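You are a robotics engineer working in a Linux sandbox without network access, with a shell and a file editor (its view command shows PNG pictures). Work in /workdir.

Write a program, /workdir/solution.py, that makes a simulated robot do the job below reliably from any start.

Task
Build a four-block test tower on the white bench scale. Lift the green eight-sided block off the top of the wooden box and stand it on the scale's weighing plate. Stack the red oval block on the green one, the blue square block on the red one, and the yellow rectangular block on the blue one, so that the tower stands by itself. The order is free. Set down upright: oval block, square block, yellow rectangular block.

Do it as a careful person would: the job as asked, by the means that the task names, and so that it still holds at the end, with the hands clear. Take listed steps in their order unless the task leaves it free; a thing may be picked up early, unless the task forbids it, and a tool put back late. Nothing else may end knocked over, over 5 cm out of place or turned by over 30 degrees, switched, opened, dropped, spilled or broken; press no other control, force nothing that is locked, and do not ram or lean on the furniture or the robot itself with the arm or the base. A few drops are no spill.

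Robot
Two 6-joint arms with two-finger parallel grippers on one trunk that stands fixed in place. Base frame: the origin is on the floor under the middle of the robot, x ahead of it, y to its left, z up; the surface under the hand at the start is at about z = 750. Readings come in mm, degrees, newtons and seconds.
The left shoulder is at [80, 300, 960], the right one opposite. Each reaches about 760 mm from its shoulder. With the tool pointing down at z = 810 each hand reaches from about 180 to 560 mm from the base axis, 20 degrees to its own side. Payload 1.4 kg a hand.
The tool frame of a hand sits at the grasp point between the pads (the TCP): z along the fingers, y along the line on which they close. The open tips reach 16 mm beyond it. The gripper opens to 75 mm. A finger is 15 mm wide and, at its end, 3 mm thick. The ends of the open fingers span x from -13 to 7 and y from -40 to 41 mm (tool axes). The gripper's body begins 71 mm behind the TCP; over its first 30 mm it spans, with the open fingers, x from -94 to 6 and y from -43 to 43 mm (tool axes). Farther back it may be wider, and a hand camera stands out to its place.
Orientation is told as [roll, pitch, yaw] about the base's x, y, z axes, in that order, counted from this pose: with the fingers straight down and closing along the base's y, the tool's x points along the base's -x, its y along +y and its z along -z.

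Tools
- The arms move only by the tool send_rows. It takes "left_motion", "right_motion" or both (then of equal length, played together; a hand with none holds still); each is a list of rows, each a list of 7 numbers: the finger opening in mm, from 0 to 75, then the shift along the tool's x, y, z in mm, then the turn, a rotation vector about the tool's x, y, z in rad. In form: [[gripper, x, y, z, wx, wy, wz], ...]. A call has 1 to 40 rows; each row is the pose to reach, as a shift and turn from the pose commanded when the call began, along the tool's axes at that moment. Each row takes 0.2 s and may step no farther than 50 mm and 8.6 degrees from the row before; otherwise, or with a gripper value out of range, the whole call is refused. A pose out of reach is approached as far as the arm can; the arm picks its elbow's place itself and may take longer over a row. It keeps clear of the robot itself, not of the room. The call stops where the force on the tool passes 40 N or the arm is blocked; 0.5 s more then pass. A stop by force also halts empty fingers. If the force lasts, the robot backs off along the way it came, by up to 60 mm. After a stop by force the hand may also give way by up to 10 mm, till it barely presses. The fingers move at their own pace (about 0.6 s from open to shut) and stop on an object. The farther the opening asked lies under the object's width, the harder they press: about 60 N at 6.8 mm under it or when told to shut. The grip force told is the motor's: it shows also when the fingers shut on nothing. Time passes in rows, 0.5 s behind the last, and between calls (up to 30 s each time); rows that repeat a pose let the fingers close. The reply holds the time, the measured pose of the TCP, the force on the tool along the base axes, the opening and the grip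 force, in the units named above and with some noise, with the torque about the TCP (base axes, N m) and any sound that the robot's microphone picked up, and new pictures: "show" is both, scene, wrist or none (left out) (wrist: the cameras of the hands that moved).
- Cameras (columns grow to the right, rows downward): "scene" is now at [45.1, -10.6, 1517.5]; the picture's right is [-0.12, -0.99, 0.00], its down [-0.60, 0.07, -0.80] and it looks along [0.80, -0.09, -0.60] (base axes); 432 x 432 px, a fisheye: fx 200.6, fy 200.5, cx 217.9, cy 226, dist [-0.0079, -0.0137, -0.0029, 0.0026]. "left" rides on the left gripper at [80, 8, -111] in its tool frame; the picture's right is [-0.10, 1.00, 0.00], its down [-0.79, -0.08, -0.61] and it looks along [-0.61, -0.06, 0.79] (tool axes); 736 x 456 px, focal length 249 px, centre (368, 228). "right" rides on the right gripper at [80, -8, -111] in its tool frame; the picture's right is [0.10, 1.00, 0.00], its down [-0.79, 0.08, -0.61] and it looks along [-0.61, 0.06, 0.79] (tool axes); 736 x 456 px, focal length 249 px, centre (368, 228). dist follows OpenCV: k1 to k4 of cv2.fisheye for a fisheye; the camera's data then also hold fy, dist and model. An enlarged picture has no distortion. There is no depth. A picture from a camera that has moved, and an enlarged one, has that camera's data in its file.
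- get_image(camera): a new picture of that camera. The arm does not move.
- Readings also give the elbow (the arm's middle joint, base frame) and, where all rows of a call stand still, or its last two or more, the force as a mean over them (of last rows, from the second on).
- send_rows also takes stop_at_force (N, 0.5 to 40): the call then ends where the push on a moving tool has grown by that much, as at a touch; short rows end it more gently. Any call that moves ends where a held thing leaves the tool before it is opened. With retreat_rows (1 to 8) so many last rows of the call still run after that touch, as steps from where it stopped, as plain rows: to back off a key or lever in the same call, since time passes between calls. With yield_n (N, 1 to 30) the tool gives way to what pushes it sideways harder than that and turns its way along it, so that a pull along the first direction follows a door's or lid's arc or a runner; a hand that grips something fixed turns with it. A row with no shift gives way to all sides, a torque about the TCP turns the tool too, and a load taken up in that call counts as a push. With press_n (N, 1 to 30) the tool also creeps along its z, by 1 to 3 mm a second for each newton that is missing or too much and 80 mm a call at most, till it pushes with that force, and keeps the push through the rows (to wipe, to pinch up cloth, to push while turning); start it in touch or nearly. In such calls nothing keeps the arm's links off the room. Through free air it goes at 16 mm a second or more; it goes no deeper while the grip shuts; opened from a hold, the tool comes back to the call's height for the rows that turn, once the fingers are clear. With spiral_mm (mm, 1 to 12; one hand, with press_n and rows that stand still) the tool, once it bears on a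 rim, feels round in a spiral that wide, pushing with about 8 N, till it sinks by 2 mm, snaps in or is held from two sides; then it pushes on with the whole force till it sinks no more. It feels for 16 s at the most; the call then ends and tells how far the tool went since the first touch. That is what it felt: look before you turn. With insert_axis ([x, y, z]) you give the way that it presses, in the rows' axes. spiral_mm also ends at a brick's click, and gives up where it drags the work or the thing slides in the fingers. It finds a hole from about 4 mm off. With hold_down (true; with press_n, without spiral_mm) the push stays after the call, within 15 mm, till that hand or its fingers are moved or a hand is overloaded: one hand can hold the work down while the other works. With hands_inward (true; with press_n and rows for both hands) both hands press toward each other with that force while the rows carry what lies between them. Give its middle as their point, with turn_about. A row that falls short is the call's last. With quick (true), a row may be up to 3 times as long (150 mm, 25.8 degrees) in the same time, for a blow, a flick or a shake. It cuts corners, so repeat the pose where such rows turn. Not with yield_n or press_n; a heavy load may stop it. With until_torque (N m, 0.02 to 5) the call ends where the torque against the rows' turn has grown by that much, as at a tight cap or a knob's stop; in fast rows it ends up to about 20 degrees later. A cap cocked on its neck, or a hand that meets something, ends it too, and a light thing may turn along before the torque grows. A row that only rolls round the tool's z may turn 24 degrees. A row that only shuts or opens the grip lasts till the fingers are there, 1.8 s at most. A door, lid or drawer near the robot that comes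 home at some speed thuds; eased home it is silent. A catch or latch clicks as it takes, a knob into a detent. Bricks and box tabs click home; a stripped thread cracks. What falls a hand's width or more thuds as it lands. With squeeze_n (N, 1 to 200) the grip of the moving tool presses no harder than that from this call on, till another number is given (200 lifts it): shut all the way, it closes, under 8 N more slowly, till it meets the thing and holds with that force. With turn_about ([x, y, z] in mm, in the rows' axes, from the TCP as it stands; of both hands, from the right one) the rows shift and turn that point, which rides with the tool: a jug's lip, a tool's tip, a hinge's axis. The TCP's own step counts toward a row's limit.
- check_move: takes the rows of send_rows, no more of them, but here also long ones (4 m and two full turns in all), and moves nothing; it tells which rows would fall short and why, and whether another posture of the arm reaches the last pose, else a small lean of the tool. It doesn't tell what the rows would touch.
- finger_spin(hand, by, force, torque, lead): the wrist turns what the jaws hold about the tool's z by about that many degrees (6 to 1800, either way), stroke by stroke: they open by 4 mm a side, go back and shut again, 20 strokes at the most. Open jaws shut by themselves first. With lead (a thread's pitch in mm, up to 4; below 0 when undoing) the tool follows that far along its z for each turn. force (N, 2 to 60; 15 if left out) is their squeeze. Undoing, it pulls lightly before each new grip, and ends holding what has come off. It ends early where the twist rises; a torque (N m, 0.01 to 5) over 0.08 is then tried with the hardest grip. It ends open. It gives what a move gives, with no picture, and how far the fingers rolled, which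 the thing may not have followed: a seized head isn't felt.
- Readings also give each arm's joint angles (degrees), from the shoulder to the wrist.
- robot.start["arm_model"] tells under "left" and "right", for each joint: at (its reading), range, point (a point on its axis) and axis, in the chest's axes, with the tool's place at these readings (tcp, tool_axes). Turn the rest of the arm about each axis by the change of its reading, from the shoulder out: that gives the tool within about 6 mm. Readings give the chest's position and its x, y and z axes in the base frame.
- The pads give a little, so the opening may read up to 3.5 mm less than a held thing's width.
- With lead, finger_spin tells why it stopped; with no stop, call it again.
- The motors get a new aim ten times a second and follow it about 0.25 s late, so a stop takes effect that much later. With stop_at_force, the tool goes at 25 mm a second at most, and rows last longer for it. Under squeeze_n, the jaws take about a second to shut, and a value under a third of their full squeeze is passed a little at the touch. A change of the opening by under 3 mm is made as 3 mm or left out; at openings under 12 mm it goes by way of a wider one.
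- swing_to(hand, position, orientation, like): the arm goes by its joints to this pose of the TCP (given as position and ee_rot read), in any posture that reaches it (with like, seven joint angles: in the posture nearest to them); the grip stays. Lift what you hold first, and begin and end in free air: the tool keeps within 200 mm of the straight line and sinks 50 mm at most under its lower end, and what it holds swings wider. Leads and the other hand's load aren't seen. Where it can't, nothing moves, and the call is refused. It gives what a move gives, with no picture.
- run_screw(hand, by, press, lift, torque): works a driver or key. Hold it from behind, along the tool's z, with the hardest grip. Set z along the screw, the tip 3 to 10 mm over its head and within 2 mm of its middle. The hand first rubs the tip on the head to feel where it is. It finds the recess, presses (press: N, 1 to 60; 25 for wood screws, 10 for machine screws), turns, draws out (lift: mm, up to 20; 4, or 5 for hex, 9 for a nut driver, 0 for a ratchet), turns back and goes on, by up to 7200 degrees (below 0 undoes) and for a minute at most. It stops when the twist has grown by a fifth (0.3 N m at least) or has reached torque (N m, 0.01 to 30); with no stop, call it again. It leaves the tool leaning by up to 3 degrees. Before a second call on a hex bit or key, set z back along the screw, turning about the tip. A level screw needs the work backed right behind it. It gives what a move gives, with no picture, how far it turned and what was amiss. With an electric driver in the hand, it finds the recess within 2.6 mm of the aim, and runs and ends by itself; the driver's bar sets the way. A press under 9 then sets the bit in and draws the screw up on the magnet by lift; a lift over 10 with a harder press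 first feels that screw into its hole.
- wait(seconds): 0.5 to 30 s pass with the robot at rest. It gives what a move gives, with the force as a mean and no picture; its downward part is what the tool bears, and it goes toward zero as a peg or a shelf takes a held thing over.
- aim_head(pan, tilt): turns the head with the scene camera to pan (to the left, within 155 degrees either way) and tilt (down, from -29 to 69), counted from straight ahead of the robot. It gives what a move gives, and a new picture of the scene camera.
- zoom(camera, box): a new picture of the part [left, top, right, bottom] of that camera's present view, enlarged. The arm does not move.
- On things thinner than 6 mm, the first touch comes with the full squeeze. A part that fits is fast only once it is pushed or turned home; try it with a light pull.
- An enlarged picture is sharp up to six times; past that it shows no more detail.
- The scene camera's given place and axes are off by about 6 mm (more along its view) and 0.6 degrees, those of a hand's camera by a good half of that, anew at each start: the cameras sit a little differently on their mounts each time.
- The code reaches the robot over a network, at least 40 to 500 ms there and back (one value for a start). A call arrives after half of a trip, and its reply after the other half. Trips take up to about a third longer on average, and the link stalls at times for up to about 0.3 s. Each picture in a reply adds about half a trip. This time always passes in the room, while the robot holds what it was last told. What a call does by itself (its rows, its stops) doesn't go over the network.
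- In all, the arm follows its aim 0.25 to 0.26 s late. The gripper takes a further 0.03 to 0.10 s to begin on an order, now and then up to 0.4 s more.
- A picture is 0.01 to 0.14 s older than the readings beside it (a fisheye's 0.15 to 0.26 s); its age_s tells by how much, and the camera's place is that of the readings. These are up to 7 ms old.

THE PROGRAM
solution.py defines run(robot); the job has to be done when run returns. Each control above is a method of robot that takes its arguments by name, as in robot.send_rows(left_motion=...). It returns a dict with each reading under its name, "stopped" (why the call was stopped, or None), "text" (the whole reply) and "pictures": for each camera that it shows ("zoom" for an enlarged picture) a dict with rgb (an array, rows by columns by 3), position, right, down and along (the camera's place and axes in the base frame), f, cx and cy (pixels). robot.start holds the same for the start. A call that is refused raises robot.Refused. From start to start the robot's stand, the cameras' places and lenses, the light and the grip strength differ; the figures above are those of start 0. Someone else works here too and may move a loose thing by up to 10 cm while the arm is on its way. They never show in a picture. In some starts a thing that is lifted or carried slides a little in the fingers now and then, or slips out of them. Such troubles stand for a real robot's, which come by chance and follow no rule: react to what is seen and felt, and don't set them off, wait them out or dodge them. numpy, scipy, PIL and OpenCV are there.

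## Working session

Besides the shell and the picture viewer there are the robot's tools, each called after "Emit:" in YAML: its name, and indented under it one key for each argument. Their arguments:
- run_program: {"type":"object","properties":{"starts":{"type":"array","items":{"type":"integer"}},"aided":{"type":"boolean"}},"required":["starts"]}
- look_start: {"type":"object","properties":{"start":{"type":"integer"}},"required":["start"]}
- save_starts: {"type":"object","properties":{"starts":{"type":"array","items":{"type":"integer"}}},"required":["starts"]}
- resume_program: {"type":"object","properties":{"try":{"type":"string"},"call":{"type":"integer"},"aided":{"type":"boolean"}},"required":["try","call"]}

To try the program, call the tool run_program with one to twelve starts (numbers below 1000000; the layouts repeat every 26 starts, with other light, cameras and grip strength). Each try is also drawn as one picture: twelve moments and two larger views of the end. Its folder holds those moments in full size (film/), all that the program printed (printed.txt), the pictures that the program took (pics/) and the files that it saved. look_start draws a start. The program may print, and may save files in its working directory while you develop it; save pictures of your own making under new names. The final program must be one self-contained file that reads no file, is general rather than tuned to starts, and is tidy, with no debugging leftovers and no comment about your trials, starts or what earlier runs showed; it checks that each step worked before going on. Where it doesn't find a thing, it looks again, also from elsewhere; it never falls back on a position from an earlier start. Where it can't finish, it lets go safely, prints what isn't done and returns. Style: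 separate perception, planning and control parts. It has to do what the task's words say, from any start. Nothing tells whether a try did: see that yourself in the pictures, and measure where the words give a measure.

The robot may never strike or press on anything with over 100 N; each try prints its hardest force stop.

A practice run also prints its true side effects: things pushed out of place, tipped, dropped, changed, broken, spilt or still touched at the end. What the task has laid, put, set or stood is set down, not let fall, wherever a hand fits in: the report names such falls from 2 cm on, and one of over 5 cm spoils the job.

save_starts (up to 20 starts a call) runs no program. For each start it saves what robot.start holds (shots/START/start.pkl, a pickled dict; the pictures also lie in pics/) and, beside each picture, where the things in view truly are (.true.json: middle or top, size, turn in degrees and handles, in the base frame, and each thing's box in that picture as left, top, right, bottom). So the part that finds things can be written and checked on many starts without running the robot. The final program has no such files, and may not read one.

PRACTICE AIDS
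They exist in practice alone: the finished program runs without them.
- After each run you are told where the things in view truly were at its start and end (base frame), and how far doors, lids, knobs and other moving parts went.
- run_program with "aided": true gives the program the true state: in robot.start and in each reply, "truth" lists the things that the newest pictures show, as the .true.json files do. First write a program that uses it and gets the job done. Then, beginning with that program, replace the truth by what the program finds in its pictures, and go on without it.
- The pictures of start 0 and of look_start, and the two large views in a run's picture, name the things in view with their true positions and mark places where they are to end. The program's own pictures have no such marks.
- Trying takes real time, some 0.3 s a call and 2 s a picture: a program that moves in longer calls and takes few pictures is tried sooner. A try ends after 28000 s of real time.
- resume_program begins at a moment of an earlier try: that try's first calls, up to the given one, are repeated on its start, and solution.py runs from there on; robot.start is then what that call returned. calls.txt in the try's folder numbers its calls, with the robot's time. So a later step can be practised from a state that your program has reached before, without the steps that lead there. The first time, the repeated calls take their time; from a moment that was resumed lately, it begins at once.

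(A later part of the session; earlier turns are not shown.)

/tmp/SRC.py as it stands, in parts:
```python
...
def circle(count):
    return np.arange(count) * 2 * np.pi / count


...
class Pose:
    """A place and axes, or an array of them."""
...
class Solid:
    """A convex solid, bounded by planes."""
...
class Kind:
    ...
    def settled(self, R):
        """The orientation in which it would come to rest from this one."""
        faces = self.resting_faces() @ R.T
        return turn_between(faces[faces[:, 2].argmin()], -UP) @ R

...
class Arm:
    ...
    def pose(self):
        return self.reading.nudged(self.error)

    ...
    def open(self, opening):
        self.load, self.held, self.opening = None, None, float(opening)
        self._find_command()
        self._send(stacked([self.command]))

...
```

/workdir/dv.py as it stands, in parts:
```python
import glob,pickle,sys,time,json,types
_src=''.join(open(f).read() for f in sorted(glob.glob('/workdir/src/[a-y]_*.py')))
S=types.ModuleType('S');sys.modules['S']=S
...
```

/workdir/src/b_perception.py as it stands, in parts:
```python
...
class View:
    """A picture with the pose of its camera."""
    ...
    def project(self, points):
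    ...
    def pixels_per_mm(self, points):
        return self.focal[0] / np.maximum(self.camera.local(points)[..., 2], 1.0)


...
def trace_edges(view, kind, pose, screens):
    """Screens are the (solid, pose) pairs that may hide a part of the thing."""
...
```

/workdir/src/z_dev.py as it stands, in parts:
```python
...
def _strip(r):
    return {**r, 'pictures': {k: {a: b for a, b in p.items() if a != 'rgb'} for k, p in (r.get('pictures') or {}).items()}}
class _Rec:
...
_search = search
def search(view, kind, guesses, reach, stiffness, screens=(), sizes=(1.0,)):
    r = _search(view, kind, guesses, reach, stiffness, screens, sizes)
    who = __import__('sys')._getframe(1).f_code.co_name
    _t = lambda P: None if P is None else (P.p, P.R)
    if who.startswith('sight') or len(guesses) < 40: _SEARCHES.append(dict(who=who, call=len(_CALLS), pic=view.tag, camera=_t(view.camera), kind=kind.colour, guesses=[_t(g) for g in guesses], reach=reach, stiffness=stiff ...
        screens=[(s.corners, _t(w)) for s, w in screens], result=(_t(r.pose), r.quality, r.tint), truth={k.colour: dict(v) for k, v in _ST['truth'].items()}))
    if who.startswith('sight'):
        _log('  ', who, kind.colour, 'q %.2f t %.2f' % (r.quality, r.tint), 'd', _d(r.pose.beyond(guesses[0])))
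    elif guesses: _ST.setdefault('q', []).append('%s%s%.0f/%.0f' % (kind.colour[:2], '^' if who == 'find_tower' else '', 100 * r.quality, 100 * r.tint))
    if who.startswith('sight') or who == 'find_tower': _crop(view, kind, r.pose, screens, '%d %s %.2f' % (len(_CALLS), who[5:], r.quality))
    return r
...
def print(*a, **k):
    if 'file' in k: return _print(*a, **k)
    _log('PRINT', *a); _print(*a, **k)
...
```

Emit:
run_program:
  starts: [4,5,6,7,8,9,10,11]
  aided: true

```text
start 4: the program ran to its end; ended at 333 s after 249 calls; force stops 0; side effects: none; picture: runs/007_start4/film.png
truly, at the start (base frame, mm): octagon block middle [594.0, 47.0, 913.0], turned -90.0 degrees; bench scale pan top [588.0, -150.0, 768.0], turned -90.0 degrees; oval block middle [550.0, 250.0, 770.0], turned -90.0 degrees; square block middle [430.0, 10.0, 764.0], turned -90.0 degrees; rectangle block middle [450.0, 200.0, 770.0], turned -90.0 degrees; bench scale tare button middle [484.0, -205.0, 769.0], slid to -0.0 (shut 0.0, open 2.0); sliding lid middle [602.0, 151.0, 829.0], slid to -0.0 (shut 0.0, open 120.0); bench scale middle [570.0, -150.0, 759.0], turned -90.0 degrees; clover block middle [580.0, 88.0, 814.0], turned -4.0 degrees; shape sorter box middle [618.0, 92.0, 821.0], turned -74.0 degrees; diamond block middle [587.0, 39.0, 819.0], turned -40.0 degrees; round peg middle [535.0, -590.0, 784.0], turned -90.0 degrees; mobile phone middle [727.0, -395.0, 754.0], turned -94.0 degrees; square peg middle [535.0, -640.0, 784.0], turned -90.0 degrees; sorting tray middle [500.0, -650.0, 762.0], turned -90.0 degrees; hexagonal peg middle [535.0, -690.0, 784.0], turned -90.0 degrees
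truly, at the end (base frame, mm): octagon block middle [589.0, -148.0, 788.0], turned -135.0 degrees; bench scale pan top [588.0, -150.0, 768.0], turned -90.0 degrees; oval block middle [589.0, -149.0, 828.0], turned -75.0 degrees; square block middle [592.0, -147.0, 868.0], turned 118.0 degrees; rectangle block middle [593.0, -147.0, 908.0], turned -75.0 degrees; bench scale tare button middle [484.0, -205.0, 769.0], slid to -0.0 (shut 0.0, open 2.0); square peg middle [535.0, -640.0, 784.0], turned -90.0 degrees; sorting tray middle [500.0, -650.0, 762.0], turned -90.0 degrees; hexagonal peg middle [535.0, -690.0, 784.0], turned -90.0 degrees; bench scale middle [570.0, -150.0, 759.0], turned -90.0 degrees; sliding lid middle [602.0, 151.0, 829.0], slid to -0.0 (shut 0.0, open 120.0); mobile phone middle [727.0, -395.0, 754.0], turned -94.0 degrees
truly, parts that move: bench scale tare button slides from 0 (shut) to 2 (open) mm: -0 at the start, -0 to -0 on the way, -0 at the end; sliding lid slides from 0 (shut) to 120 (open) mm: -0 at the start, -0 to -0 on the way, -0 at the end; controller turret turns from 0 (shut) to -50 (open) degrees: 0 at the start, 0 to 0 on the way, 0 at the end
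The tower stands: green, red, blue and yellow on the scale.

start 5: the program ran to its end; ended at 313 s after 211 calls; force stops 0; side effects: none; picture: runs/007_start5/film.png
truly, at the start (base frame, mm): octagon block middle [544.0, 47.0, 913.0], turned -90.0 degrees; bench scale pan top [538.0, -150.0, 768.0], turned -90.0 degrees; oval block middle [500.0, 250.0, 770.0], turned -90.0 degrees; square block middle [380.0, 10.0, 764.0], turned -90.0 degrees; rectangle block middle [400.0, 200.0, 770.0], turned -90.0 degrees; bench scale tare button middle [434.0, -205.0, 769.0], slid to -0.0 (shut 0.0, open 2.0); sliding lid middle [552.0, 151.0, 829.0], slid to -0.0 (shut 0.0, open 120.0); bench scale middle [520.0, -150.0, 759.0], turned -90.0 degrees; clover block middle [530.0, 88.0, 814.0], turned -4.0 degrees; hexagon block middle [525.0, 92.0, 776.0], turned -70.0 degrees; shape sorter box middle [568.0, 92.0, 821.0], turned -74.0 degrees; diamond block middle [537.0, 39.0, 819.0], turned -40.0 degrees; round peg middle [485.0, -590.0, 784.0], turned -90.0 degrees; mobile phone middle [677.0, -395.0, 754.0], turned -94.0 degrees; square peg middle [485.0, -640.0, 784.0], turned -90.0 degrees; sorting tray middle [450.0, -650.0, 762.0], turned -90.0 degrees
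truly, at the end (base frame, mm): octagon block middle [541.0, -150.0, 788.0], turned -135.0 degrees; bench scale pan top [538.0, -150.0, 768.0], turned -90.0 degrees; oval block middle [542.0, -152.0, 828.0], turned -76.0 degrees; square block middle [542.0, -151.0, 868.0], turned 75.0 degrees; rectangle block middle [541.0, -153.0, 908.0], turned -164.0 degrees; bench scale tare button middle [434.0, -205.0, 769.0], slid to -0.0 (shut 0.0, open 2.0); square peg middle [485.0, -640.0, 784.0], turned -90.0 degrees; sorting tray middle [450.0, -650.0, 762.0], turned -90.0 degrees; hexagonal peg middle [485.0, -690.0, 784.0], turned -90.0 degrees; sliding lid middle [552.0, 151.0, 829.0], slid to -0.0 (shut 0.0, open 120.0); bench scale middle [520.0, -150.0, 759.0], turned -90.0 degrees; clover block middle [530.0, 88.0, 814.0], turned -4.0 degrees; mobile phone middle [677.0, -395.0, 754.0], turned -94.0 degrees; hexagon block middle [525.0, 92.0, 776.0], turned -70.0 degrees; shape sorter box middle [568.0, 92.0, 821.0], turned -74.0 degrees
truly, parts that move: bench scale tare button slides from 0 (shut) to 2 (open) mm: -0 at the start, -0 to -0 on the way, -0 at the end; sliding lid slides from 0 (shut) to 120 (open) mm: -0 at the start, -0 to -0 on the way, -0 at the end
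The tower stands: green, red, blue and yellow on the scale.

start 6: the program ran to its end; ended at 371 s after 232 calls; force stops 0; side effects: none; picture: runs/007_start6/film.png
truly, at the start (base frame, mm): octagon block middle [544.0, -53.0, 913.0], turned -90.0 degrees; bench scale pan top [538.0, -250.0, 768.0], turned -90.0 degrees; oval block middle [500.0, 150.0, 770.0], turned -90.0 degrees; square block middle [380.0, -90.0, 764.0], turned -90.0 degrees; rectangle block middle [400.0, 100.0, 770.0], turned -90.0 degrees; bench scale tare button middle [434.0, -305.0, 769.0], slid to -0.0 (shut 0.0, open 2.0); bench scale middle [520.0, -250.0, 759.0], turned -90.0 degrees; diamond block middle [537.0, -61.0, 819.0], turned -40.0 degrees; sliding lid middle [552.0, 51.0, 829.0], slid to -0.0 (shut 0.0, open 120.0); network plug middle [672.0, 347.0, 776.0], turned -100.0 degrees; round power plug middle [668.0, 371.0, 771.0], turned -100.0 degrees; clover block middle [530.0, -12.0, 814.0], turned -4.0 degrees; star block middle [581.0, -47.0, 779.0], turned -59.0 degrees; shape sorter box middle [568.0, -8.0, 821.0], turned -74.0 degrees; hexagon block middle [525.0, -8.0, 776.0], turned -70.0 degrees; triangle block middle [618.0, -31.0, 779.0], turned -40.0 degrees
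truly, at the end (base frame, mm): octagon block middle [540.0, -248.0, 788.0], turned -119.0 degrees; bench scale pan top [538.0, -250.0, 768.0], turned -90.0 degrees; oval block middle [544.0, -247.0, 828.0], turned -88.0 degrees; square block middle [544.0, -247.0, 868.0], turned 119.0 degrees; rectangle block middle [546.0, -248.0, 908.0], turned -88.0 degrees; bench scale tare button middle [434.0, -305.0, 769.0], slid to -0.0 (shut 0.0, open 2.0); bench scale middle [520.0, -250.0, 759.0], turned -90.0 degrees; round peg middle [485.0, -690.0, 784.0], turned -90.0 degrees; round power plug middle [668.0, 371.0, 771.0], turned -100.0 degrees; network plug middle [672.0, 347.0, 776.0], turned -100.0 degrees; square peg middle [485.0, -740.0, 784.0], turned -90.0 degrees; sorting tray middle [450.0, -750.0, 762.0], turned -90.0 degrees; mobile phone middle [677.0, -495.0, 754.0], turned -94.0 degrees; diamond block middle [537.0, -61.0, 819.0], turned -40.0 degrees; hexagonal peg middle [485.0, -790.0, 784.0], turned -90.0 degrees
truly, parts that move: bench scale tare button slides from 0 (shut) to 2 (open) mm: -0 at the start, -0 to -0 on the way, -0 at the end; sliding lid slides from 0 (shut) to 120 (open) mm: -0 at the start, -0 to -0 on the way, -0 at the end
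the right hand has no room at the green eight-sided block
The tower stands: green, red, blue and yellow on the scale.

start 7: the program ran to its end; ended at 325 s after 225 calls; force stops 0; side effects: none; picture: runs/007_start7/film.png
truly, at the start (base frame, mm): octagon block middle [544.0, -3.0, 913.0], turned -90.0 degrees; bench scale pan top [538.0, -200.0, 768.0], turned -90.0 degrees; oval block middle [500.0, 200.0, 770.0], turned -90.0 degrees; square block middle [380.0, -40.0, 764.0], turned -90.0 degrees; rectangle block middle [400.0, 150.0, 770.0], turned -90.0 degrees; bench scale tare button middle [434.0, -255.0, 769.0], slid to -0.0 (shut 0.0, open 2.0); bench scale middle [520.0, -200.0, 759.0], turned -90.0 degrees; sliding lid middle [552.0, 101.0, 829.0], slid to -0.0 (shut 0.0, open 120.0); clover block middle [530.0, 38.0, 814.0], turned -4.0 degrees; hexagon block middle [525.0, 42.0, 776.0], turned -70.0 degrees; diamond block middle [537.0, -11.0, 819.0], turned -40.0 degrees; shape sorter box middle [568.0, 42.0, 821.0], turned -74.0 degrees; mobile phone middle [677.0, -445.0, 754.0], turned -94.0 degrees; round peg middle [485.0, -640.0, 784.0], turned -90.0 degrees; square peg middle [485.0, -690.0, 784.0], turned -90.0 degrees; sorting tray middle [450.0, -700.0, 762.0], turned -90.0 degrees
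truly, at the end (base frame, mm): octagon block middle [539.0, -200.0, 788.0], turned -116.0 degrees; bench scale pan top [538.0, -200.0, 768.0], turned -90.0 degrees; oval block middle [541.0, -199.0, 828.0], turned -74.0 degrees; square block middle [540.0, -198.0, 868.0], turned 77.0 degrees; rectangle block middle [543.0, -196.0, 908.0], turned -74.0 degrees; bench scale tare button middle [434.0, -255.0, 769.0], slid to -0.0 (shut 0.0, open 2.0); round peg middle [485.0, -640.0, 784.0], turned -90.0 degrees; bench scale middle [520.0, -200.0, 759.0], turned -90.0 degrees; square peg middle [485.0, -690.0, 784.0], turned -90.0 degrees; sorting tray middle [450.0, -700.0, 762.0], turned -90.0 degrees; sliding lid middle [552.0, 101.0, 829.0], slid to -0.0 (shut 0.0, open 120.0); hexagonal peg middle [485.0, -740.0, 784.0], turned -90.0 degrees; mobile phone middle [677.0, -445.0, 754.0], turned -94.0 degrees; clover block middle [530.0, 38.0, 814.0], turned -4.0 degrees; hexagon block middle [525.0, 42.0, 776.0], turned -70.0 degrees
truly, parts that move: bench scale tare button slides from 0 (shut) to 2 (open) mm: -0 at the start, -0 to -0 on the way, -0 at the end; sliding lid slides from 0 (shut) to 120 (open) mm: -0 at the start, -0 to -0 on the way, -0 at the end
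The tower stands: green, red, blue and yellow on the scale.

start 8: the program ran to its end; ended at 309 s after 233 calls; force stops 0; side effects: none; picture: runs/007_start8/film.png
truly, at the start (base frame, mm): octagon block middle [594.0, 47.0, 913.0], turned -90.0 degrees; bench scale pan top [588.0, -150.0, 768.0], turned -90.0 degrees; oval block middle [550.0, 250.0, 770.0], turned -90.0 degrees; square block middle [430.0, 10.0, 764.0], turned -90.0 degrees; rectangle block middle [450.0, 200.0, 770.0], turned -90.0 degrees; sliding lid middle [602.0, 151.0, 829.0], slid to -0.0 (shut 0.0, open 120.0); bench scale middle [570.0, -150.0, 759.0], turned -90.0 degrees; clover block middle [580.0, 88.0, 814.0], turned -4.0 degrees; hexagon block middle [575.0, 92.0, 776.0], turned -70.0 degrees; shape sorter box middle [618.0, 92.0, 821.0], turned -74.0 degrees; diamond block middle [587.0, 39.0, 819.0], turned -40.0 degrees; round peg middle [535.0, -590.0, 784.0], turned -90.0 degrees; mobile phone middle [727.0, -395.0, 754.0], turned -94.0 degrees; square peg middle [535.0, -640.0, 784.0], turned -90.0 degrees; sorting tray middle [500.0, -650.0, 762.0], turned -90.0 degrees; hexagonal peg middle [535.0, -690.0, 784.0], turned -90.0 degrees
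truly, at the end (base frame, mm): octagon block middle [589.0, -151.0, 788.0], turned -74.0 degrees; bench scale pan top [588.0, -150.0, 768.0], turned -90.0 degrees; oval block middle [590.0, -151.0, 828.0], turned -73.0 degrees; square block middle [591.0, -151.0, 868.0], turned 108.0 degrees; rectangle block middle [594.0, -150.0, 908.0], turned -73.0 degrees; bench scale tare button middle [484.0, -205.0, 769.0], slid to -0.0 (shut 0.0, open 2.0); sorting tray middle [500.0, -650.0, 762.0], turned -90.0 degrees; square peg middle [535.0, -640.0, 784.0], turned -90.0 degrees; hexagonal peg middle [535.0, -690.0, 784.0], turned -90.0 degrees; bench scale middle [570.0, -150.0, 759.0], turned -90.0 degrees; sliding lid middle [602.0, 151.0, 829.0], slid to -0.0 (shut 0.0, open 120.0); clover block middle [580.0, 88.0, 814.0], turned -4.0 degrees; hexagon block middle [575.0, 92.0, 776.0], turned -70.0 degrees; mobile phone middle [727.0, -395.0, 754.0], turned -94.0 degrees
truly, parts that move: sliding lid slides from 0 (shut) to 120 (open) mm: -0 at the start, -0 to -0 on the way, -0 at the end; bench scale tare button slides from 0 (shut) to 2 (open) mm: -0 at the start, -0 to -0 on the way, -0 at the end
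The tower stands: green, red, blue and yellow on the scale.

start 9: the program ran to its end; ended at 323 s after 226 calls; force stops 0; side effects: none; picture: runs/007_start9/film.png
truly, at the start (base frame, mm): octagon block middle [544.0, 47.0, 913.0], turned -90.0 degrees; bench scale pan top [538.0, -150.0, 768.0], turned -90.0 degrees; oval block middle [500.0, 250.0, 770.0], turned -90.0 degrees; square block middle [380.0, 10.0, 764.0], turned -90.0 degrees; rectangle block middle [400.0, 200.0, 770.0], turned -90.0 degrees; bench scale tare button middle [434.0, -205.0, 769.0], slid to -0.0 (shut 0.0, open 2.0); sliding lid middle [552.0, 151.0, 829.0], slid to -0.0 (shut 0.0, open 120.0); bench scale middle [520.0, -150.0, 759.0], turned -90.0 degrees; clover block middle [530.0, 88.0, 814.0], turned -4.0 degrees; hexagon block middle [525.0, 92.0, 776.0], turned -70.0 degrees; shape sorter box middle [568.0, 92.0, 821.0], turned -74.0 degrees; diamond block middle [537.0, 39.0, 819.0], turned -40.0 degrees; round peg middle [485.0, -590.0, 784.0], turned -90.0 degrees; mobile phone middle [677.0, -395.0, 754.0], turned -94.0 degrees; square peg middle [485.0, -640.0, 784.0], turned -90.0 degrees; sorting tray middle [450.0, -650.0, 762.0], turned -90.0 degrees
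truly, at the end (base frame, mm): octagon block middle [540.0, -148.0, 788.0], turned -121.0 degrees; bench scale pan top [538.0, -150.0, 768.0], turned -90.0 degrees; oval block middle [540.0, -148.0, 828.0], turned -79.0 degrees; square block middle [541.0, -148.0, 868.0], turned 134.0 degrees; rectangle block middle [541.0, -148.0, 908.0], turned -79.0 degrees; round peg middle [485.0, -590.0, 784.0], turned -90.0 degrees; bench scale tare button middle [434.0, -205.0, 769.0], slid to -0.0 (shut 0.0, open 2.0); square peg middle [485.0, -640.0, 784.0], turned -90.0 degrees; sorting tray middle [450.0, -650.0, 762.0], turned -90.0 degrees; hexagonal peg middle [485.0, -690.0, 784.0], turned -90.0 degrees; sliding lid middle [552.0, 151.0, 829.0], slid to -0.0 (shut 0.0, open 120.0); bench scale middle [520.0, -150.0, 759.0], turned -90.0 degrees; clover block middle [530.0, 88.0, 814.0], turned -4.0 degrees; hexagon block middle [525.0, 92.0, 776.0], turned -70.0 degrees; mobile phone middle [677.0, -395.0, 754.0], turned -94.0 degrees; shape sorter box middle [568.0, 92.0, 821.0], turned -74.0 degrees
truly, parts that move: bench scale tare button slides from 0 (shut) to 2 (open) mm: -0 at the start, -0 to -0 on the way, -0 at the end; sliding lid slides from 0 (shut) to 120 (open) mm: -0 at the start, -0 to -0 on the way, -0 at the end
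The tower stands: green, red, blue and yellow on the scale.

start 10: the program ran to its end; ended at 292 s after 220 calls; force stops 0; side effects: none; picture: runs/007_start10/film.png
truly, at the start (base frame, mm): octagon block middle [544.0, -53.0, 913.0], turned -90.0 degrees; bench scale pan top [538.0, -250.0, 768.0], turned -90.0 degrees; oval block middle [500.0, 150.0, 770.0], turned -90.0 degrees; square block middle [380.0, -90.0, 764.0], turned -90.0 degrees; rectangle block middle [400.0, 100.0, 770.0], turned -90.0 degrees; bench scale tare button middle [434.0, -305.0, 769.0], slid to -0.0 (shut 0.0, open 2.0); bench scale middle [520.0, -250.0, 759.0], turned -90.0 degrees; diamond block middle [537.0, -61.0, 819.0], turned -40.0 degrees; network plug middle [672.0, 347.0, 776.0], turned -100.0 degrees; sliding lid middle [552.0, 51.0, 829.0], slid to -0.0 (shut 0.0, open 120.0); round power plug middle [668.0, 371.0, 771.0], turned -100.0 degrees; clover block middle [530.0, -12.0, 814.0], turned -4.0 degrees; star block middle [581.0, -47.0, 779.0], turned -59.0 degrees; shape sorter box middle [568.0, -8.0, 821.0], turned -74.0 degrees; hexagon block middle [525.0, -8.0, 776.0], turned -70.0 degrees; triangle block middle [618.0, -31.0, 779.0], turned -40.0 degrees
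truly, at the end (base frame, mm): octagon block middle [538.0, -250.0, 788.0], turned -132.0 degrees; bench scale pan top [538.0, -250.0, 768.0], turned -90.0 degrees; oval block middle [540.0, -250.0, 828.0], turned -89.0 degrees; square block middle [536.0, -248.0, 868.0], turned 62.0 degrees; rectangle block middle [538.0, -247.0, 908.0], turned -89.0 degrees; bench scale tare button middle [434.0, -305.0, 769.0], slid to -0.0 (shut 0.0, open 2.0); bench scale middle [520.0, -250.0, 759.0], turned -90.0 degrees; round peg middle [485.0, -690.0, 784.0], turned -90.0 degrees; square peg middle [485.0, -740.0, 784.0], turned -90.0 degrees; sorting tray middle [450.0, -750.0, 762.0], turned -90.0 degrees; round power plug middle [668.0, 371.0, 771.0], turned -100.0 degrees; network plug middle [672.0, 347.0, 776.0], turned -100.0 degrees; mobile phone middle [677.0, -495.0, 754.0], turned -94.0 degrees; diamond block middle [537.0, -61.0, 819.0], turned -40.0 degrees; hexagonal peg middle [485.0, -790.0, 784.0], turned -90.0 degrees
truly, parts that move: bench scale tare button slides from 0 (shut) to 2 (open) mm: -0 at the start, -0 to -0 on the way, -0 at the end; sliding lid slides from 0 (shut) to 120 (open) mm: -0 at the start, -0 to -0 on the way, -0 at the end
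the right hand has no room at the green eight-sided block
The tower stands: green, red, blue and yellow on the scale.

start 11: the program ran to its end; ended at 337 s after 198 calls; force stops 0; side effects: none; picture: runs/007_start11/film.png
truly, at the start (base frame, mm): octagon block middle [544.0, -3.0, 913.0], turned -90.0 degrees; bench scale pan top [538.0, -200.0, 768.0], turned -90.0 degrees; oval block middle [500.0, 200.0, 770.0], turned -90.0 degrees; square block middle [380.0, -40.0, 764.0], turned -90.0 degrees; rectangle block middle [400.0, 150.0, 770.0], turned -90.0 degrees; bench scale tare button middle [434.0, -255.0, 769.0], slid to -0.0 (shut 0.0, open 2.0); bench scale middle [520.0, -200.0, 759.0], turned -90.0 degrees; sliding lid middle [552.0, 101.0, 829.0], slid to -0.0 (shut 0.0, open 120.0); clover block middle [530.0, 38.0, 814.0], turned -4.0 degrees; hexagon block middle [525.0, 42.0, 776.0], turned -70.0 degrees; diamond block middle [537.0, -11.0, 819.0], turned -40.0 degrees; shape sorter box middle [568.0, 42.0, 821.0], turned -74.0 degrees; mobile phone middle [677.0, -445.0, 754.0], turned -94.0 degrees; pentagon block middle [611.0, 48.0, 779.0], turned -54.0 degrees; round peg middle [485.0, -640.0, 784.0], turned -90.0 degrees; triangle block middle [618.0, 19.0, 779.0], turned -40.0 degrees
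truly, at the end (base frame, mm): octagon block middle [540.0, -200.0, 788.0], turned -78.0 degrees; bench scale pan top [538.0, -200.0, 768.0], turned -90.0 degrees; oval block middle [542.0, -200.0, 828.0], turned -78.0 degrees; square block middle [540.0, -199.0, 868.0], turned 75.0 degrees; rectangle block middle [542.0, -198.0, 908.0], turned -77.0 degrees; bench scale tare button middle [434.0, -255.0, 769.0], slid to -0.0 (shut 0.0, open 2.0); round peg middle [485.0, -640.0, 784.0], turned -90.0 degrees; bench scale middle [520.0, -200.0, 759.0], turned -90.0 degrees; square peg middle [485.0, -690.0, 784.0], turned -90.0 degrees; sorting tray middle [450.0, -700.0, 762.0], turned -90.0 degrees; hexagonal peg middle [485.0, -740.0, 784.0], turned -90.0 degrees; mobile phone middle [677.0, -445.0, 754.0], turned -94.0 degrees; sliding lid middle [552.0, 101.0, 829.0], slid to -0.0 (shut 0.0, open 120.0)
truly, parts that move: bench scale tare button slides from 0 (shut) to 2 (open) mm: -0 at the start, -0 to -0 on the way, -0 at the end; sliding lid slides from 0 (shut) to 120 (open) mm: -0 at the start, -0 to -0 on the way, -0 at the end
The tower stands: green, red, blue and yellow on the scale.
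```

```bash
cd /workdir && for s in 6 10; do echo == $s; awk '$1<=40' runs/007_start$s/log.txt | grep -v "SURVEY" | sed 's/ play .*//; s/; red.*//' | cut -c1-190 | head -22; done; grep -c . runs/007_start*/log.txt; grep -h "SOUND\|STOPPED" runs/00[67]_start*/log.txt | head
```

```text
== 6
  2   3.5   move l 36.0 [321. 420. 932.] off [ 0.7 -0.1  1.5  0.1 -0.1 -0.1] w 75.1 F [5.3, 2.1, 2.7] 
  4   7.1   move r 36.0 [ 320. -420.  932.] off [ 0.3  0.1  1.7  0.1 -0.2  0.1] w 75.1 F [6.9, -2.6, 1.3] 
 10   8.6    seen white [ 524.5 -257.8  765.5]; wood [571.4 -11.8 821.5]; green [548.4 -56.  913. ]
 10   8.6    true green [544.0, -53.0, 913.0] y-90.0 t0
 10   8.6 PLAN green right tower 0.3 [546. -59. 919.] hd 44 lean 35 -> [ 539. -258.  794.] hd -0 lean 35 err [0. 0. 0. 0. 0. 0.]
 12  19.8   move r 36.0 [521. -84. 986.] off [ 2.5  1.1 -0.9  0.2 -0.4  0.1] w 62.9 F [-2.9, -0.6, -1.2] 
 13  19.8    sight_resting green q 0.79 t 0.66 d [-2.  12.1 10.4  2.8 -1.9 43.1]
 14  26.8   move r 14.0 [571. -89. 972.] off [36.7 11.5 -7.6  1.9 -7.5 -0. ] w 62.9 F [-2.9, 0.6, -2.8] 
 15  28.6   move r 14.0 [568. -91. 973.] off [33.2  9.8 -6.6  2.  -6.8 -0.2] w 62.9 F [-5.0, -0.5, -1.1] 
 16  30.4   move r 14.0 [571. -89. 969.] off [ 36.9  11.4 -10.7   2.1  -7.3   0.2] w 62.9 F [0.2, 1.2, -1.3] 
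 17  30.4    sight_resting green q 0.78 t 0.45 d [ 6.9 -2.7  4.9 -0.2  0.2  0.2]
 17  30.4 PRINT the right hand has no room at the green eight-sided block
 18  32.9   move r 36.0 [ 504. -112. 1023.] off [ -4.9  -1.8 -11.1  -0.9   3.    0.1] w 62.9 F [11.8, 2.4, 5.9] 
 19  39.1   move r 36.0 [ 319. -421.  931.] off [-1.3 -0.8  0.8 -0.3 -0.5 -0.1] w 62.9 F [5.2, -1.3, 1.9] 
 25  40.4    seen white [ 524.4 -257.8  765.5]; wood [571.3 -11.8 821.5]; green [548.3 -56.  913. ]
 25  40.4    true green [544.0, -53.0, 913.0] y-90.0 t0
 25  40.4 PLAN green right tower 0.6 [545. -59. 918.] hd 44 lean 40 -> [ 538. -259.  793.] hd 15 lean 40 err [ -4.2  -6.  -12.9  -3.    0.5  -0. ]
 27  50.0   move r 36.0 [516. -86. 980.] off [ 1.   2.  -3.5  0.   0.4  0.2] w 62.9 F [-4.7, -2.2, -1.7] 
 28  50.0    sight_resting green q 0.84 t 0.67 d [-7.6  2.5 -3.5  1.2 -1.2 -0.7]
 29  52.2   move r 14.0 [514. -88. 982.] off [-0.4 -0.3 -1.7 -0.2  0.6  0.1] w 62.9 F [5.4, 1.6, 1.1] 
 30  52.2    sight_resting green q 0.84 t 0.73 d [ 0.  -0.7  1.7 -0.  -0.3 -0.7]
 31  54.8   move r 14.0 [529. -73. 937.] off [-0.9  0.1 -6.3 -0.2  1.1 -0.1] w 62.9 F [-0.9, -1.1, 1.2] 
== 10
  2   3.2   move l 36.0 [319. 419. 930.] off [-0.8 -1.2 -0.1  0.  -0.4 -0. ] w 74.9 F [-1.2, -1.4, -1.3] 
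  4   6.5   move r 36.0 [ 319. -421.  930.] off [-0.6 -0.8  0.2 -0.  -0.3  0.2] w 74.9 F [5.0, -3.0, 2.3] 
 10   7.7    seen white [ 530.7 -259.5  765.5]; wood [582.3 -18.6 821.5]; green [556.2 -60.3 913. ]
 10   7.7    true green [544.0, -53.0, 913.0] y-90.0 t0
 10   7.7 PLAN green right tower 0.3 [553. -63. 919.] hd 44 lean 35 -> [ 545. -260.  794.] hd -0 lean 35 err [0. 0. 0. 0. 0. 0.]
 12  16.4   move r 36.0 [527. -89. 985.] off [ 0.3  0.2 -2.  -0.4  0.5  0. ] w 63.1 F [-9.1, -3.7, -3.6] 
 13  16.4    sight_resting green q 0.71 t 0.62 d [-16.4   8.1  -5.8   3.7   2.4  46.2]
 13  16.4 PRINT the right hand has no room at the green eight-sided block
 14  21.7   move r 36.0 [ 321. -419.  931.] off [ 0.5  0.5  1.  -0.2 -0.2 -0.1] w 63.1 F [2.9, -1.3, 0.1] 
 20  22.8    seen white [ 530.6 -259.6  765.5]; wood [582.2 -18.7 821.5]; green [556.1 -60.3 913. ]
 20  22.8    true green [544.0, -53.0, 913.0] y-90.0 t0
 20  22.8 PLAN green right tower 0.6 [553. -63. 918.] hd 44 lean 40 -> [ 544. -260.  793.] hd -0 lean 40 err [11.6 -4.8  6.3 -2.4 -3.5  0. ]
 22  30.2   move r 36.0 [522. -93. 983.] off [-0.9 -0.3 -0.5  0.1 -0.   0.2] w 63.1 F [-4.0, -1.4, -0.5] 
 23  30.2    sight_resting green q 0.89 t 0.67 d [ 0.6  1.1 -0.5 -0.1  0.1 -1.4]
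 24  32.4   move r 14.0 [535. -78. 942.] off [-2.3 -0.7 -0.5 -0.3  0.2  0.2] w 63.1 F [-2.7, -1.0, 1.3] 
 25  33.6   move r 14.0 [539. -77. 943.] off [ 1.1  0.2  0.   0.1 -0.1  0. ] w 63.1 F [-3.7, -1.4, -0.2] 
 26  33.6    sight_resting green q 0.92 t 0.69 d [-0.2 -1.8  1.9  0.1 -0.1 -1.5]
 27  35.5   move r 14.0 [552. -64. 917.] off [-0.5 -1.  -1.4 -0.2  0.3  0.2] w 63.1 F [-6.2, -2.9, -0.7] 
 28  35.5    sight_resting green q 0.86 t 0.66 d [-0.3  2.1 -0.4 -0.5  0.   0.3]
 29  36.8   move r 14.0 [552. -63. 919.] off [-0.7  0.1  0.3  0.2  0.1  0.1] w 63.1 F [-6.2, -3.3, -0.6] 
 30  36.8    sight_resting green q 0.86 t 0.67 d [-0.2 -0.   0.1 -0.3  0.   0.3]
 31  38.7 GRASP green w 32.7 N 41.9 held [-0.1 -0.5  7.3] err [11.6 -6.4  5.  -1.6 -3.6 -0. ]
runs/007_start10/log.txt:225
runs/007_start11/log.txt:200
runs/007_start4/log.txt:256
runs/007_start5/log.txt:217
runs/007_start6/log.txt:237
runs/007_start7/log.txt:233
runs/007_start8/log.txt:236
runs/007_start9/log.txt:227
```

```bash
cd /workdir && cat > st.py <<'E'
import sys,re,glob,numpy as np
for d in sorted(sum([glob.glob(a) for a in sys.argv[1:]],[])):
    out=[]
    for l in open(d+'/log.txt'):
        m=re.search(r'^\s*(\d+).*(sight_\w+) (\w+) q ([\d.]+) t ([\d.]+) d \[(.*)\]',l)
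        if m:
            v=np.array(m[6].split(),float); q=float(m[4])
            big = (np.linalg.norm(v[:3])>5.5 or np.linalg.norm(v[3:])>5) if m[2]=='sight_held' else (np.linalg.norm(v[:3])>28 or abs(v[5])>14)
            if q<0.66 or big: out.append('%s %s %s q%.2f %s'%(m[1],m[2][6:9],m[3][:2],q,v.round().astype(int).tolist() if big else ''))
        elif re.search('PRINT|STOPPED|SOUND|CRASH',l) and 'tower stands' not in l: out.append(l.strip()[:110])
    print(d[5:], ' | '.join(out))
E
python st.py 'runs/006_*' 'runs/007_*'; grep -h "true green" runs/00[67]_*/log.txt | grep -o "blue \[[0-9., -]*868.0\] y[-0-9.]* t[0-9]*" | awk '{print $NF}' | sort | uniq -c
```

```text
006_start0 
006_start1 
006_start2 162 res re q0.51  | 162 262.6 PRINT the red oval block is not where it was expected
006_start3 
007_start10 13 res gr q0.71 [-16, 8, -6, 4, 2, 46] | 13  16.4 PRINT the right hand has no room at the green eight-sided block
007_start11 13 res gr q0.87 [-1, 0, 4, 1, -2, -46] | 35 hel gr q0.64  | 35 hel gr q0.64 
007_start4 41 hel gr q0.65  | 41 hel gr q0.64  | 44 hel gr q0.60  | 44 hel gr q0.62 
007_start5 37 hel gr q0.65  | 44 hel gr q0.64  | 44 hel gr q0.65  | 100 res gr q0.64  | 194 hel ye q0.95 [4, 0, -3, -2, 8, 0]
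007_start6 13 res gr q0.79 [-2, 12, 10, 3, -2, 43] | 17  30.4 PRINT the right hand has no room at the green eight-sided block | 46 hel gr q0.63  | 46 hel gr q0.64  | 174 hel bl q0.91 [4, 2, -3, 0, 0, 0]
007_start7 
007_start8 39 res wh q0.64  | 93 res gr q0.89 [1, -8, -5, -1, 0, 41]
007_start9 
     28 t0
```

```bash
cd /workdir && ls runs/007_start4/pics | sed -n 7,24p | tr '\n' ' '; cat > rp.py <<'E'
"""offline replay of recorded searches"""
import sys,glob,pickle,json,re,numpy as np,cv2,types
from PIL import Image
def load_mod(files=None):
    src=''.join(open(f).read() for f in sorted(glob.glob('/workdir/src/[a-y]_*.py')))
    m=types.ModuleType('sol'); sys.modules['sol']=m; exec(compile(src,'sol','exec'),m.__dict__); return m
S=load_mod()
K={k.colour:k for k in (*S.BLOCKS,S.SCALE,S.BOX)}
np.set_printoptions(suppress=True,precision=1,linewidth=200)
def records(pats,who='sight'):
    for d in sorted(sum([glob.glob(a) for a in pats],[])):
        start,calls=pickle.load(open(d+'/calls.pkl','rb'))
        for r in pickle.load(open(d+'/searches.pkl','rb')):
            if r['who'].startswith(who):
                r['dir']=d; r['meta']=list(calls[r['pic']-1][2]['pictures'].values())[0]; yield r
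_c={}
def view(r):
    key=(r['dir'],r['pic'])
    if key not in _c:
        _c.clear()
        f=glob.glob('%s/pics/%03d_*.png'%key)[0]
        _c[key]=S.View({**r['meta'],'rgb':np.array(Image.open(f).convert('RGB'))},S.Pose(*r['camera']))
    return _c[key]
def args(r):
    return (view(r),K[r['kind']],[S.Pose(*g) for g in r['guesses']],r['reach'],r['stiffness'],[(S.Solid(c),S.Pose(*w)) for c,w in r['screens']],r['sizes'])
def crop(r,pose,label,size=300):
    v,kind,_,_,_,scr,_=args(r); im=v.rgb.astype(np.uint8)[:,:,::-1].copy()
    e=S.trace_edges(v,kind,pose,scr); u=v.project(pose.p); h=size//2
    rad=int(np.clip(1.7*kind.shape.half.max()*v.pixels_per_mm(pose.p),30,400)); k=h/rad
    im=cv2.warpAffine(im,np.array([[k,0,h-k*u[0]],[0,k,h-k*u[1]]]),(size,size))
    for p,o in zip((e.pixels-u)*k+h,e.outline): cv2.circle(im,(int(round(p[0])),int(round(p[1]))),1,(255,0,255) if o else (255,255,0),-1)
    cv2.putText(im,label,(2,12),0,0.42,(0,0,0),3); cv2.putText(im,label,(2,12),0,0.42,(255,255,255),1); return im
def sheet(ims,name,n=5):
    s=ims[0].shape[0]; M=np.zeros((-(-len(ims)//n)*s,n*s,3),np.uint8)
    for k,im in enumerate(ims): M[k//n*s:k//n*s+s,k%n*s:k%n*s+s]=im
    cv2.imwrite(name,M)
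E
cat > t12.py <<'E'
from rp import *
import time,collections
t0=time.time()
R=list(records(['runs/007_*'])); Q=collections.defaultdict(list); pairs=collections.defaultdict(list); prev=None; low=[]
for r in R:
    s=S.search(*args(r)); r['new']=s; Q[r['who'][6:9],r['kind']].append(s.quality)
    if prev is not None and prev['who']=='sight_held' and r['who']=='sight_resting' and prev['call']==r['call'] and r['kind']!='white':
        a,b=r['truth'].get(prev['kind']),r['truth'].get(r['kind'])
        true=np.array(a['centre'])-np.array(b['centre'])
        rest=s.pose; k=K[r['kind']]; fix=k.settled(rest.R)@rest.R.T
        est=fix@(prev['new'].pose.p-rest.p)
        tilt=np.degrees(np.arccos(min(1,abs((fix@prev['new'].pose.R)[2,2]))))
        if true[2]<60: pairs[prev['kind']].append(np.r_[est-true,tilt-a['tilt']])
        if true[2]<60 and np.linalg.norm(est-true)>3.6: low.append((r['dir'][9:],r['call'],prev['kind'],est-true))
    prev=r
for k,v in sorted(Q.items()): print(k,len(v),'q min %.2f p5 %.2f med %.2f'%(min(v),np.percentile(v,5),np.median(v)))
for k,v in pairs.items(): v=np.array(v); print(k,len(v),'mean',v.mean(0),'sd',v.std(0),'max',np.abs(v).max(0))
for l in low: print(*l)
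print('%.0f s'%(time.time()-t0))
E
python t12.py
```

```text
006_scene.json 006_scene.png 007_zoom.json 007_zoom.png 008_zoom.json 008_zoom.png 009_zoom.json 009_zoom.png 010_zoom.json 010_zoom.png 011_zoom.json 011_zoom.png 015_zoom.json 015_zoom.png 018_zoom.json 018_zoom.png 022_zoom.json 022_zoom.png Traceback (most recent call last):
  File "/workdir/t12.py", line 6, in <module>
    s=S.search(*args(r)); r['new']=s; Q[r['who'][6:9],r['kind']].append(s.quality)
                ~~~~^^^
  File "/workdir/rp.py", line 25, in args
    return (view(r),K[r['kind']],[S.Pose(*g) for g in r['guesses']],r['reach'],r['stiffness'],[(S.Solid(c),S.Pose(*w)) for c,w in r['screens']],r['sizes'])
            ~~~~^^^
  File "/workdir/rp.py", line 21, in view
    f=glob.glob('%s/pics/%03d_*.png'%key)[0]
      ~~~~~~~~~~~~~~~~~~~~~~~~~~~~~~~~~~~^^^
IndexError: list index out of range
```

```bash
cd /workdir && python - <<'E'
s=open('rp.py').read()
s=s.replace("        for r in pickle.load(open(d+'/searches.pkl','rb')):","        files=sorted([f for f in glob.glob(d+'/pics/*.png') if '/000_' not in f],key=lambda f:int(f.split('/')[-1].split('_')[0])); ids=[k+1 for k,c in enumerate(calls) for _ in c[2]['pictures']]\n        assert len(files)==len(ids),(len(files),len(ids)); files=dict(zip(ids,files))\n        for r in pickle.load(open(d+'/searches.pkl','rb')):")
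s=s.replace("r['dir']=d;","r['dir']=d; r['file']=files[r['pic']];")
s=s.replace("f=glob.glob('%s/pics/%03d_*.png'%key)[0]","f=r['file']")
open('rp.py','w').write(s)
E
python t12.py
```

```text
('hel', 'blue') 59 q min 0.72 p5 0.87 med 0.98
('hel', 'green') 42 q min 0.60 p5 0.63 med 0.69
('hel', 'red') 56 q min 0.83 p5 0.87 med 0.94
('hel', 'yellow') 48 q min 0.68 p5 0.72 med 0.92
('res', 'blue') 110 q min 0.73 p5 0.89 med 0.99
('res', 'green') 77 q min 0.64 p5 0.71 med 0.81
('res', 'red') 104 q min 0.69 p5 0.85 med 0.92
('res', 'white') 36 q min 0.64 p5 0.86 med 1.00
('res', 'yellow') 44 q min 0.87 p5 0.89 med 0.95
red 27 mean [-1.5 -0.3  0.5 -0.5] sd [1.1 0.4 0.8 0.5] max [4.  1.1 2.1 1.5]
blue 31 mean [ 1.5 -0.4  0.1 -2.1] sd [2.  1.4 1.  1.7] max [5.9 4.1 2.5 5.6]
yellow 29 mean [-0.4  0.   0.  -1.8] sd [2.2 0.9 1.2 2.5] max [6.2 2.8 2.8 8.7]
start10 171 blue [ 3.6 -3.4  2.5]
start10 173 blue [ 5.9 -3.6  0.8]
start10 175 blue [ 5.4 -4.1  1.6]
start5 200 yellow [ 5.2  2.6 -2.2]
start5 203 yellow [ 6.2  2.8 -2.8]
start5 205 yellow [ 5.5  1.2 -2.8]
start6 114 red [-3.6  0.1  1.9]
start6 117 red [-3.9 -0.2  1.7]
start6 119 red [-4.  -0.1  1.9]
start6 121 red [-3.2 -0.2  2.1]
start6 178 blue [3.6 1.4 0.1]
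start7 170 blue [ 3.9 -0.8 -0.7]
40 s
```

```bash
cd /workdir && cat > t13.py <<'E'
from rp import *
ims=[]
for d,calls in (('runs/007_start10',(168,173,175)),('runs/007_start5',(194,200,203)),('runs/007_start6',(114,119))):
    for r in records([d]):
        if r['call'] in calls:
            s=S.search(*args(r)); ims.append(crop(r,s.pose,'%s %d %s %.2f'%(d[9:],r['call'],r['who'][6:],s.quality),400))
sheet(ims,'o.png',4)
E
python t13.py; awk '$1>=160 && $1<=177' runs/007_start10/log.txt | grep "sight\|GRASP\|RELEASE"| cut -c1-150;  awk '$1>=186 && $1<=205' runs/007_start5/log.txt | grep "sight\|GRASP\|RELEASE\|move" | sed 's/off.*TRUE/TRUE/' | cut -c1-130
```

```text
160 207.4    sight_resting blue q 0.73 t 0.89 d [-0.8  1.3  0.5  0.2 -0.1  0.1]
161 209.1 GRASP blue w 27.7 N 41.7 held [-1.6 -1.4 10.3] err [11.2  2.4  1.8 -0.1 -1.9 -0. ]
166 223.1    sight_held blue q 0.72 t 0.96 d [ 5.  -1.  -2.  -0.4 -1.7  0.1]
166 223.1    sight_resting red q 0.89 t 0.95 d [ 9.1 12.5 -7.1  1.6 -0.8 -3.1]
169 226.0    sight_held blue q 0.98 t 0.86 d [ 0.7 -0.3  0.8 -2.2 -3.2 -0.3]
169 226.0    sight_resting red q 0.92 t 0.95 d [-1.   0.7  0.5  0.1  0.1  1.6]
171 227.8    sight_held blue q 1.00 t 0.87 d [-0.2  0.1  0.  -0.3 -0.4 -0.3]
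171 227.8    sight_resting red q 0.69 t 1.00 d [-0.  -1.5 -1.2 -0.1  0.2  1. ]
173 229.3    sight_held blue q 1.00 t 0.96 d [ 0.1 -0.1  0.   0.4  0.1 -0.4]
173 229.3    sight_resting red q 0.89 t 1.00 d [-1.9  0.8  1.1 -0.3 -0.3 -0.7]
175 231.0    sight_held blue q 1.00 t 0.96 d [ 0.   0.   0.  -0.1  0.1 -0.2]
175 231.0    sight_resting red q 0.96 t 1.00 d [ 0.3  2.  -0.4 -0.2  0.3  0.7]
175 231.0 RELEASE blue [ 553.8 -259.7  870.6] tilt 0.6 TRUE [535.0, -248.0, 869.0] y61.0 t4 play [0.1 0.5 0.3 0.1 0.3 0.2 0.2 0.7 0.4 0.7 0.4 0.3]
186 276.4   move r 14.0 [411. 175. 799.] off [-1.4 -1.6 -1.2 -0.4  0.2  0.1] w 68.6 F [-1.0, -1.0, -1.8] 
187 276.4    sight_resting yellow q 1.00 t 0.54 d [-0.   0.5  1.7  0.2  0.  -0.1]
188 278.6   move r 14.0 [413. 196. 776.] off [ 0.8 -1.   0.5 -0.2 -0.3 -0.2] w 68.6 F [-4.1, -6.9, 0.6] 
189 278.6    sight_resting yellow q 1.00 t 0.52 d [-0.4  0.3 -0.5 -0.1  0.  -0.5]
190 280.3 GRASP yellow w 37.3 N 49.9 held [-0.5  1.3  8.6] err [ 17.3 -11.6 -12.4  -2.7   1.6  -0. ]
191 282.3   move r 14.0 [414. 196. 807.] TRUE [401.0, 200.0, 799.0] y-90.0 t0
192 285.1   move r 36.0 [381. 148. 987.] TRUE [366.0, 156.0, 979.0] y-90.0 t1
193 289.6   move r 36.0 [ 548. -155.  946.] TRUE [533.0, -144.0, 943.0] y-164.0 t2
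194 289.6    sight_held yellow q 0.95 t 0.60 d [ 3.5  0.1 -3.2 -2.1  7.7 -0. ]
194 289.6    sight_resting blue q 0.91 t 0.72 d [  7.2 -10.7  -3.   -1.6  -1.7   1.6]
195 292.5   move r 14.0 [ 545. -157.  949.] TRUE [537.0, -153.0, 942.0] y-165.0 t9
196 293.8   move r 14.0 [ 545. -156.  950.] TRUE [537.0, -153.0, 942.0] y-165.0 t9
197 293.8    sight_held yellow q 0.76 t 0.48 d [ 0.4  0.9  0.1  0.1 -0.2 -0. ]
197 293.8    sight_resting blue q 0.85 t 0.68 d [-0.3  0.   1.2 -0.3  0.1 -1.1]
198 295.9   move r 14.0 [ 545. -156.  926.] TRUE [537.0, -153.0, 921.0] y-164.0 t8
199 297.2   move r 14.0 [ 545. -157.  929.] TRUE [536.0, -154.0, 924.0] y-165.0 t9
200 297.2    sight_held yellow q 0.80 t 0.35 d [-0.1 -0.1 -0.2 -0.1  0.7 -0. ]
200 297.2    sight_resting blue q 0.73 t 0.55 d [ 0.3  0.  -0.6 -0.   0.1 -0.9]
201 299.1   move r 14.0 [ 543. -156.  919.] TRUE [536.0, -154.0, 913.0] y-164.0 t9
202 300.4   move r 14.0 [ 545. -158.  920.] TRUE [537.0, -154.0, 914.0] y-165.0 t9
203 300.4    sight_held yellow q 0.80 t 0.44 d [-0.1 -0.1  0.  -0.   0.1  0. ]
203 300.4    sight_resting blue q 0.96 t 0.53 d [-1.4 -0.5  1.2 -0.1  0.4  1.4]
204 302.3   move r 4.0 [ 545. -157.  915.] TRUE [536.0, -154.0, 910.0] y-165.0 t9
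205 302.3    sight_held yellow q 0.92 t 0.59 d [-1.2 -1.4  0.1 -0.3  0.3  0.2]
205 302.3    sight_resting blue q 0.92 t 0.55 d [-1.2  1.  -0.4  0.1  0.1  1.1]
205 302.3 RELEASE yellow [ 555.  -154.9  907.2] tilt 0.3 TRUE [536.0, -154.0, 910.0] y-165.0 t9 play [0.2 0.5 0.5 0.6 0.1 0.2 0.2 
```

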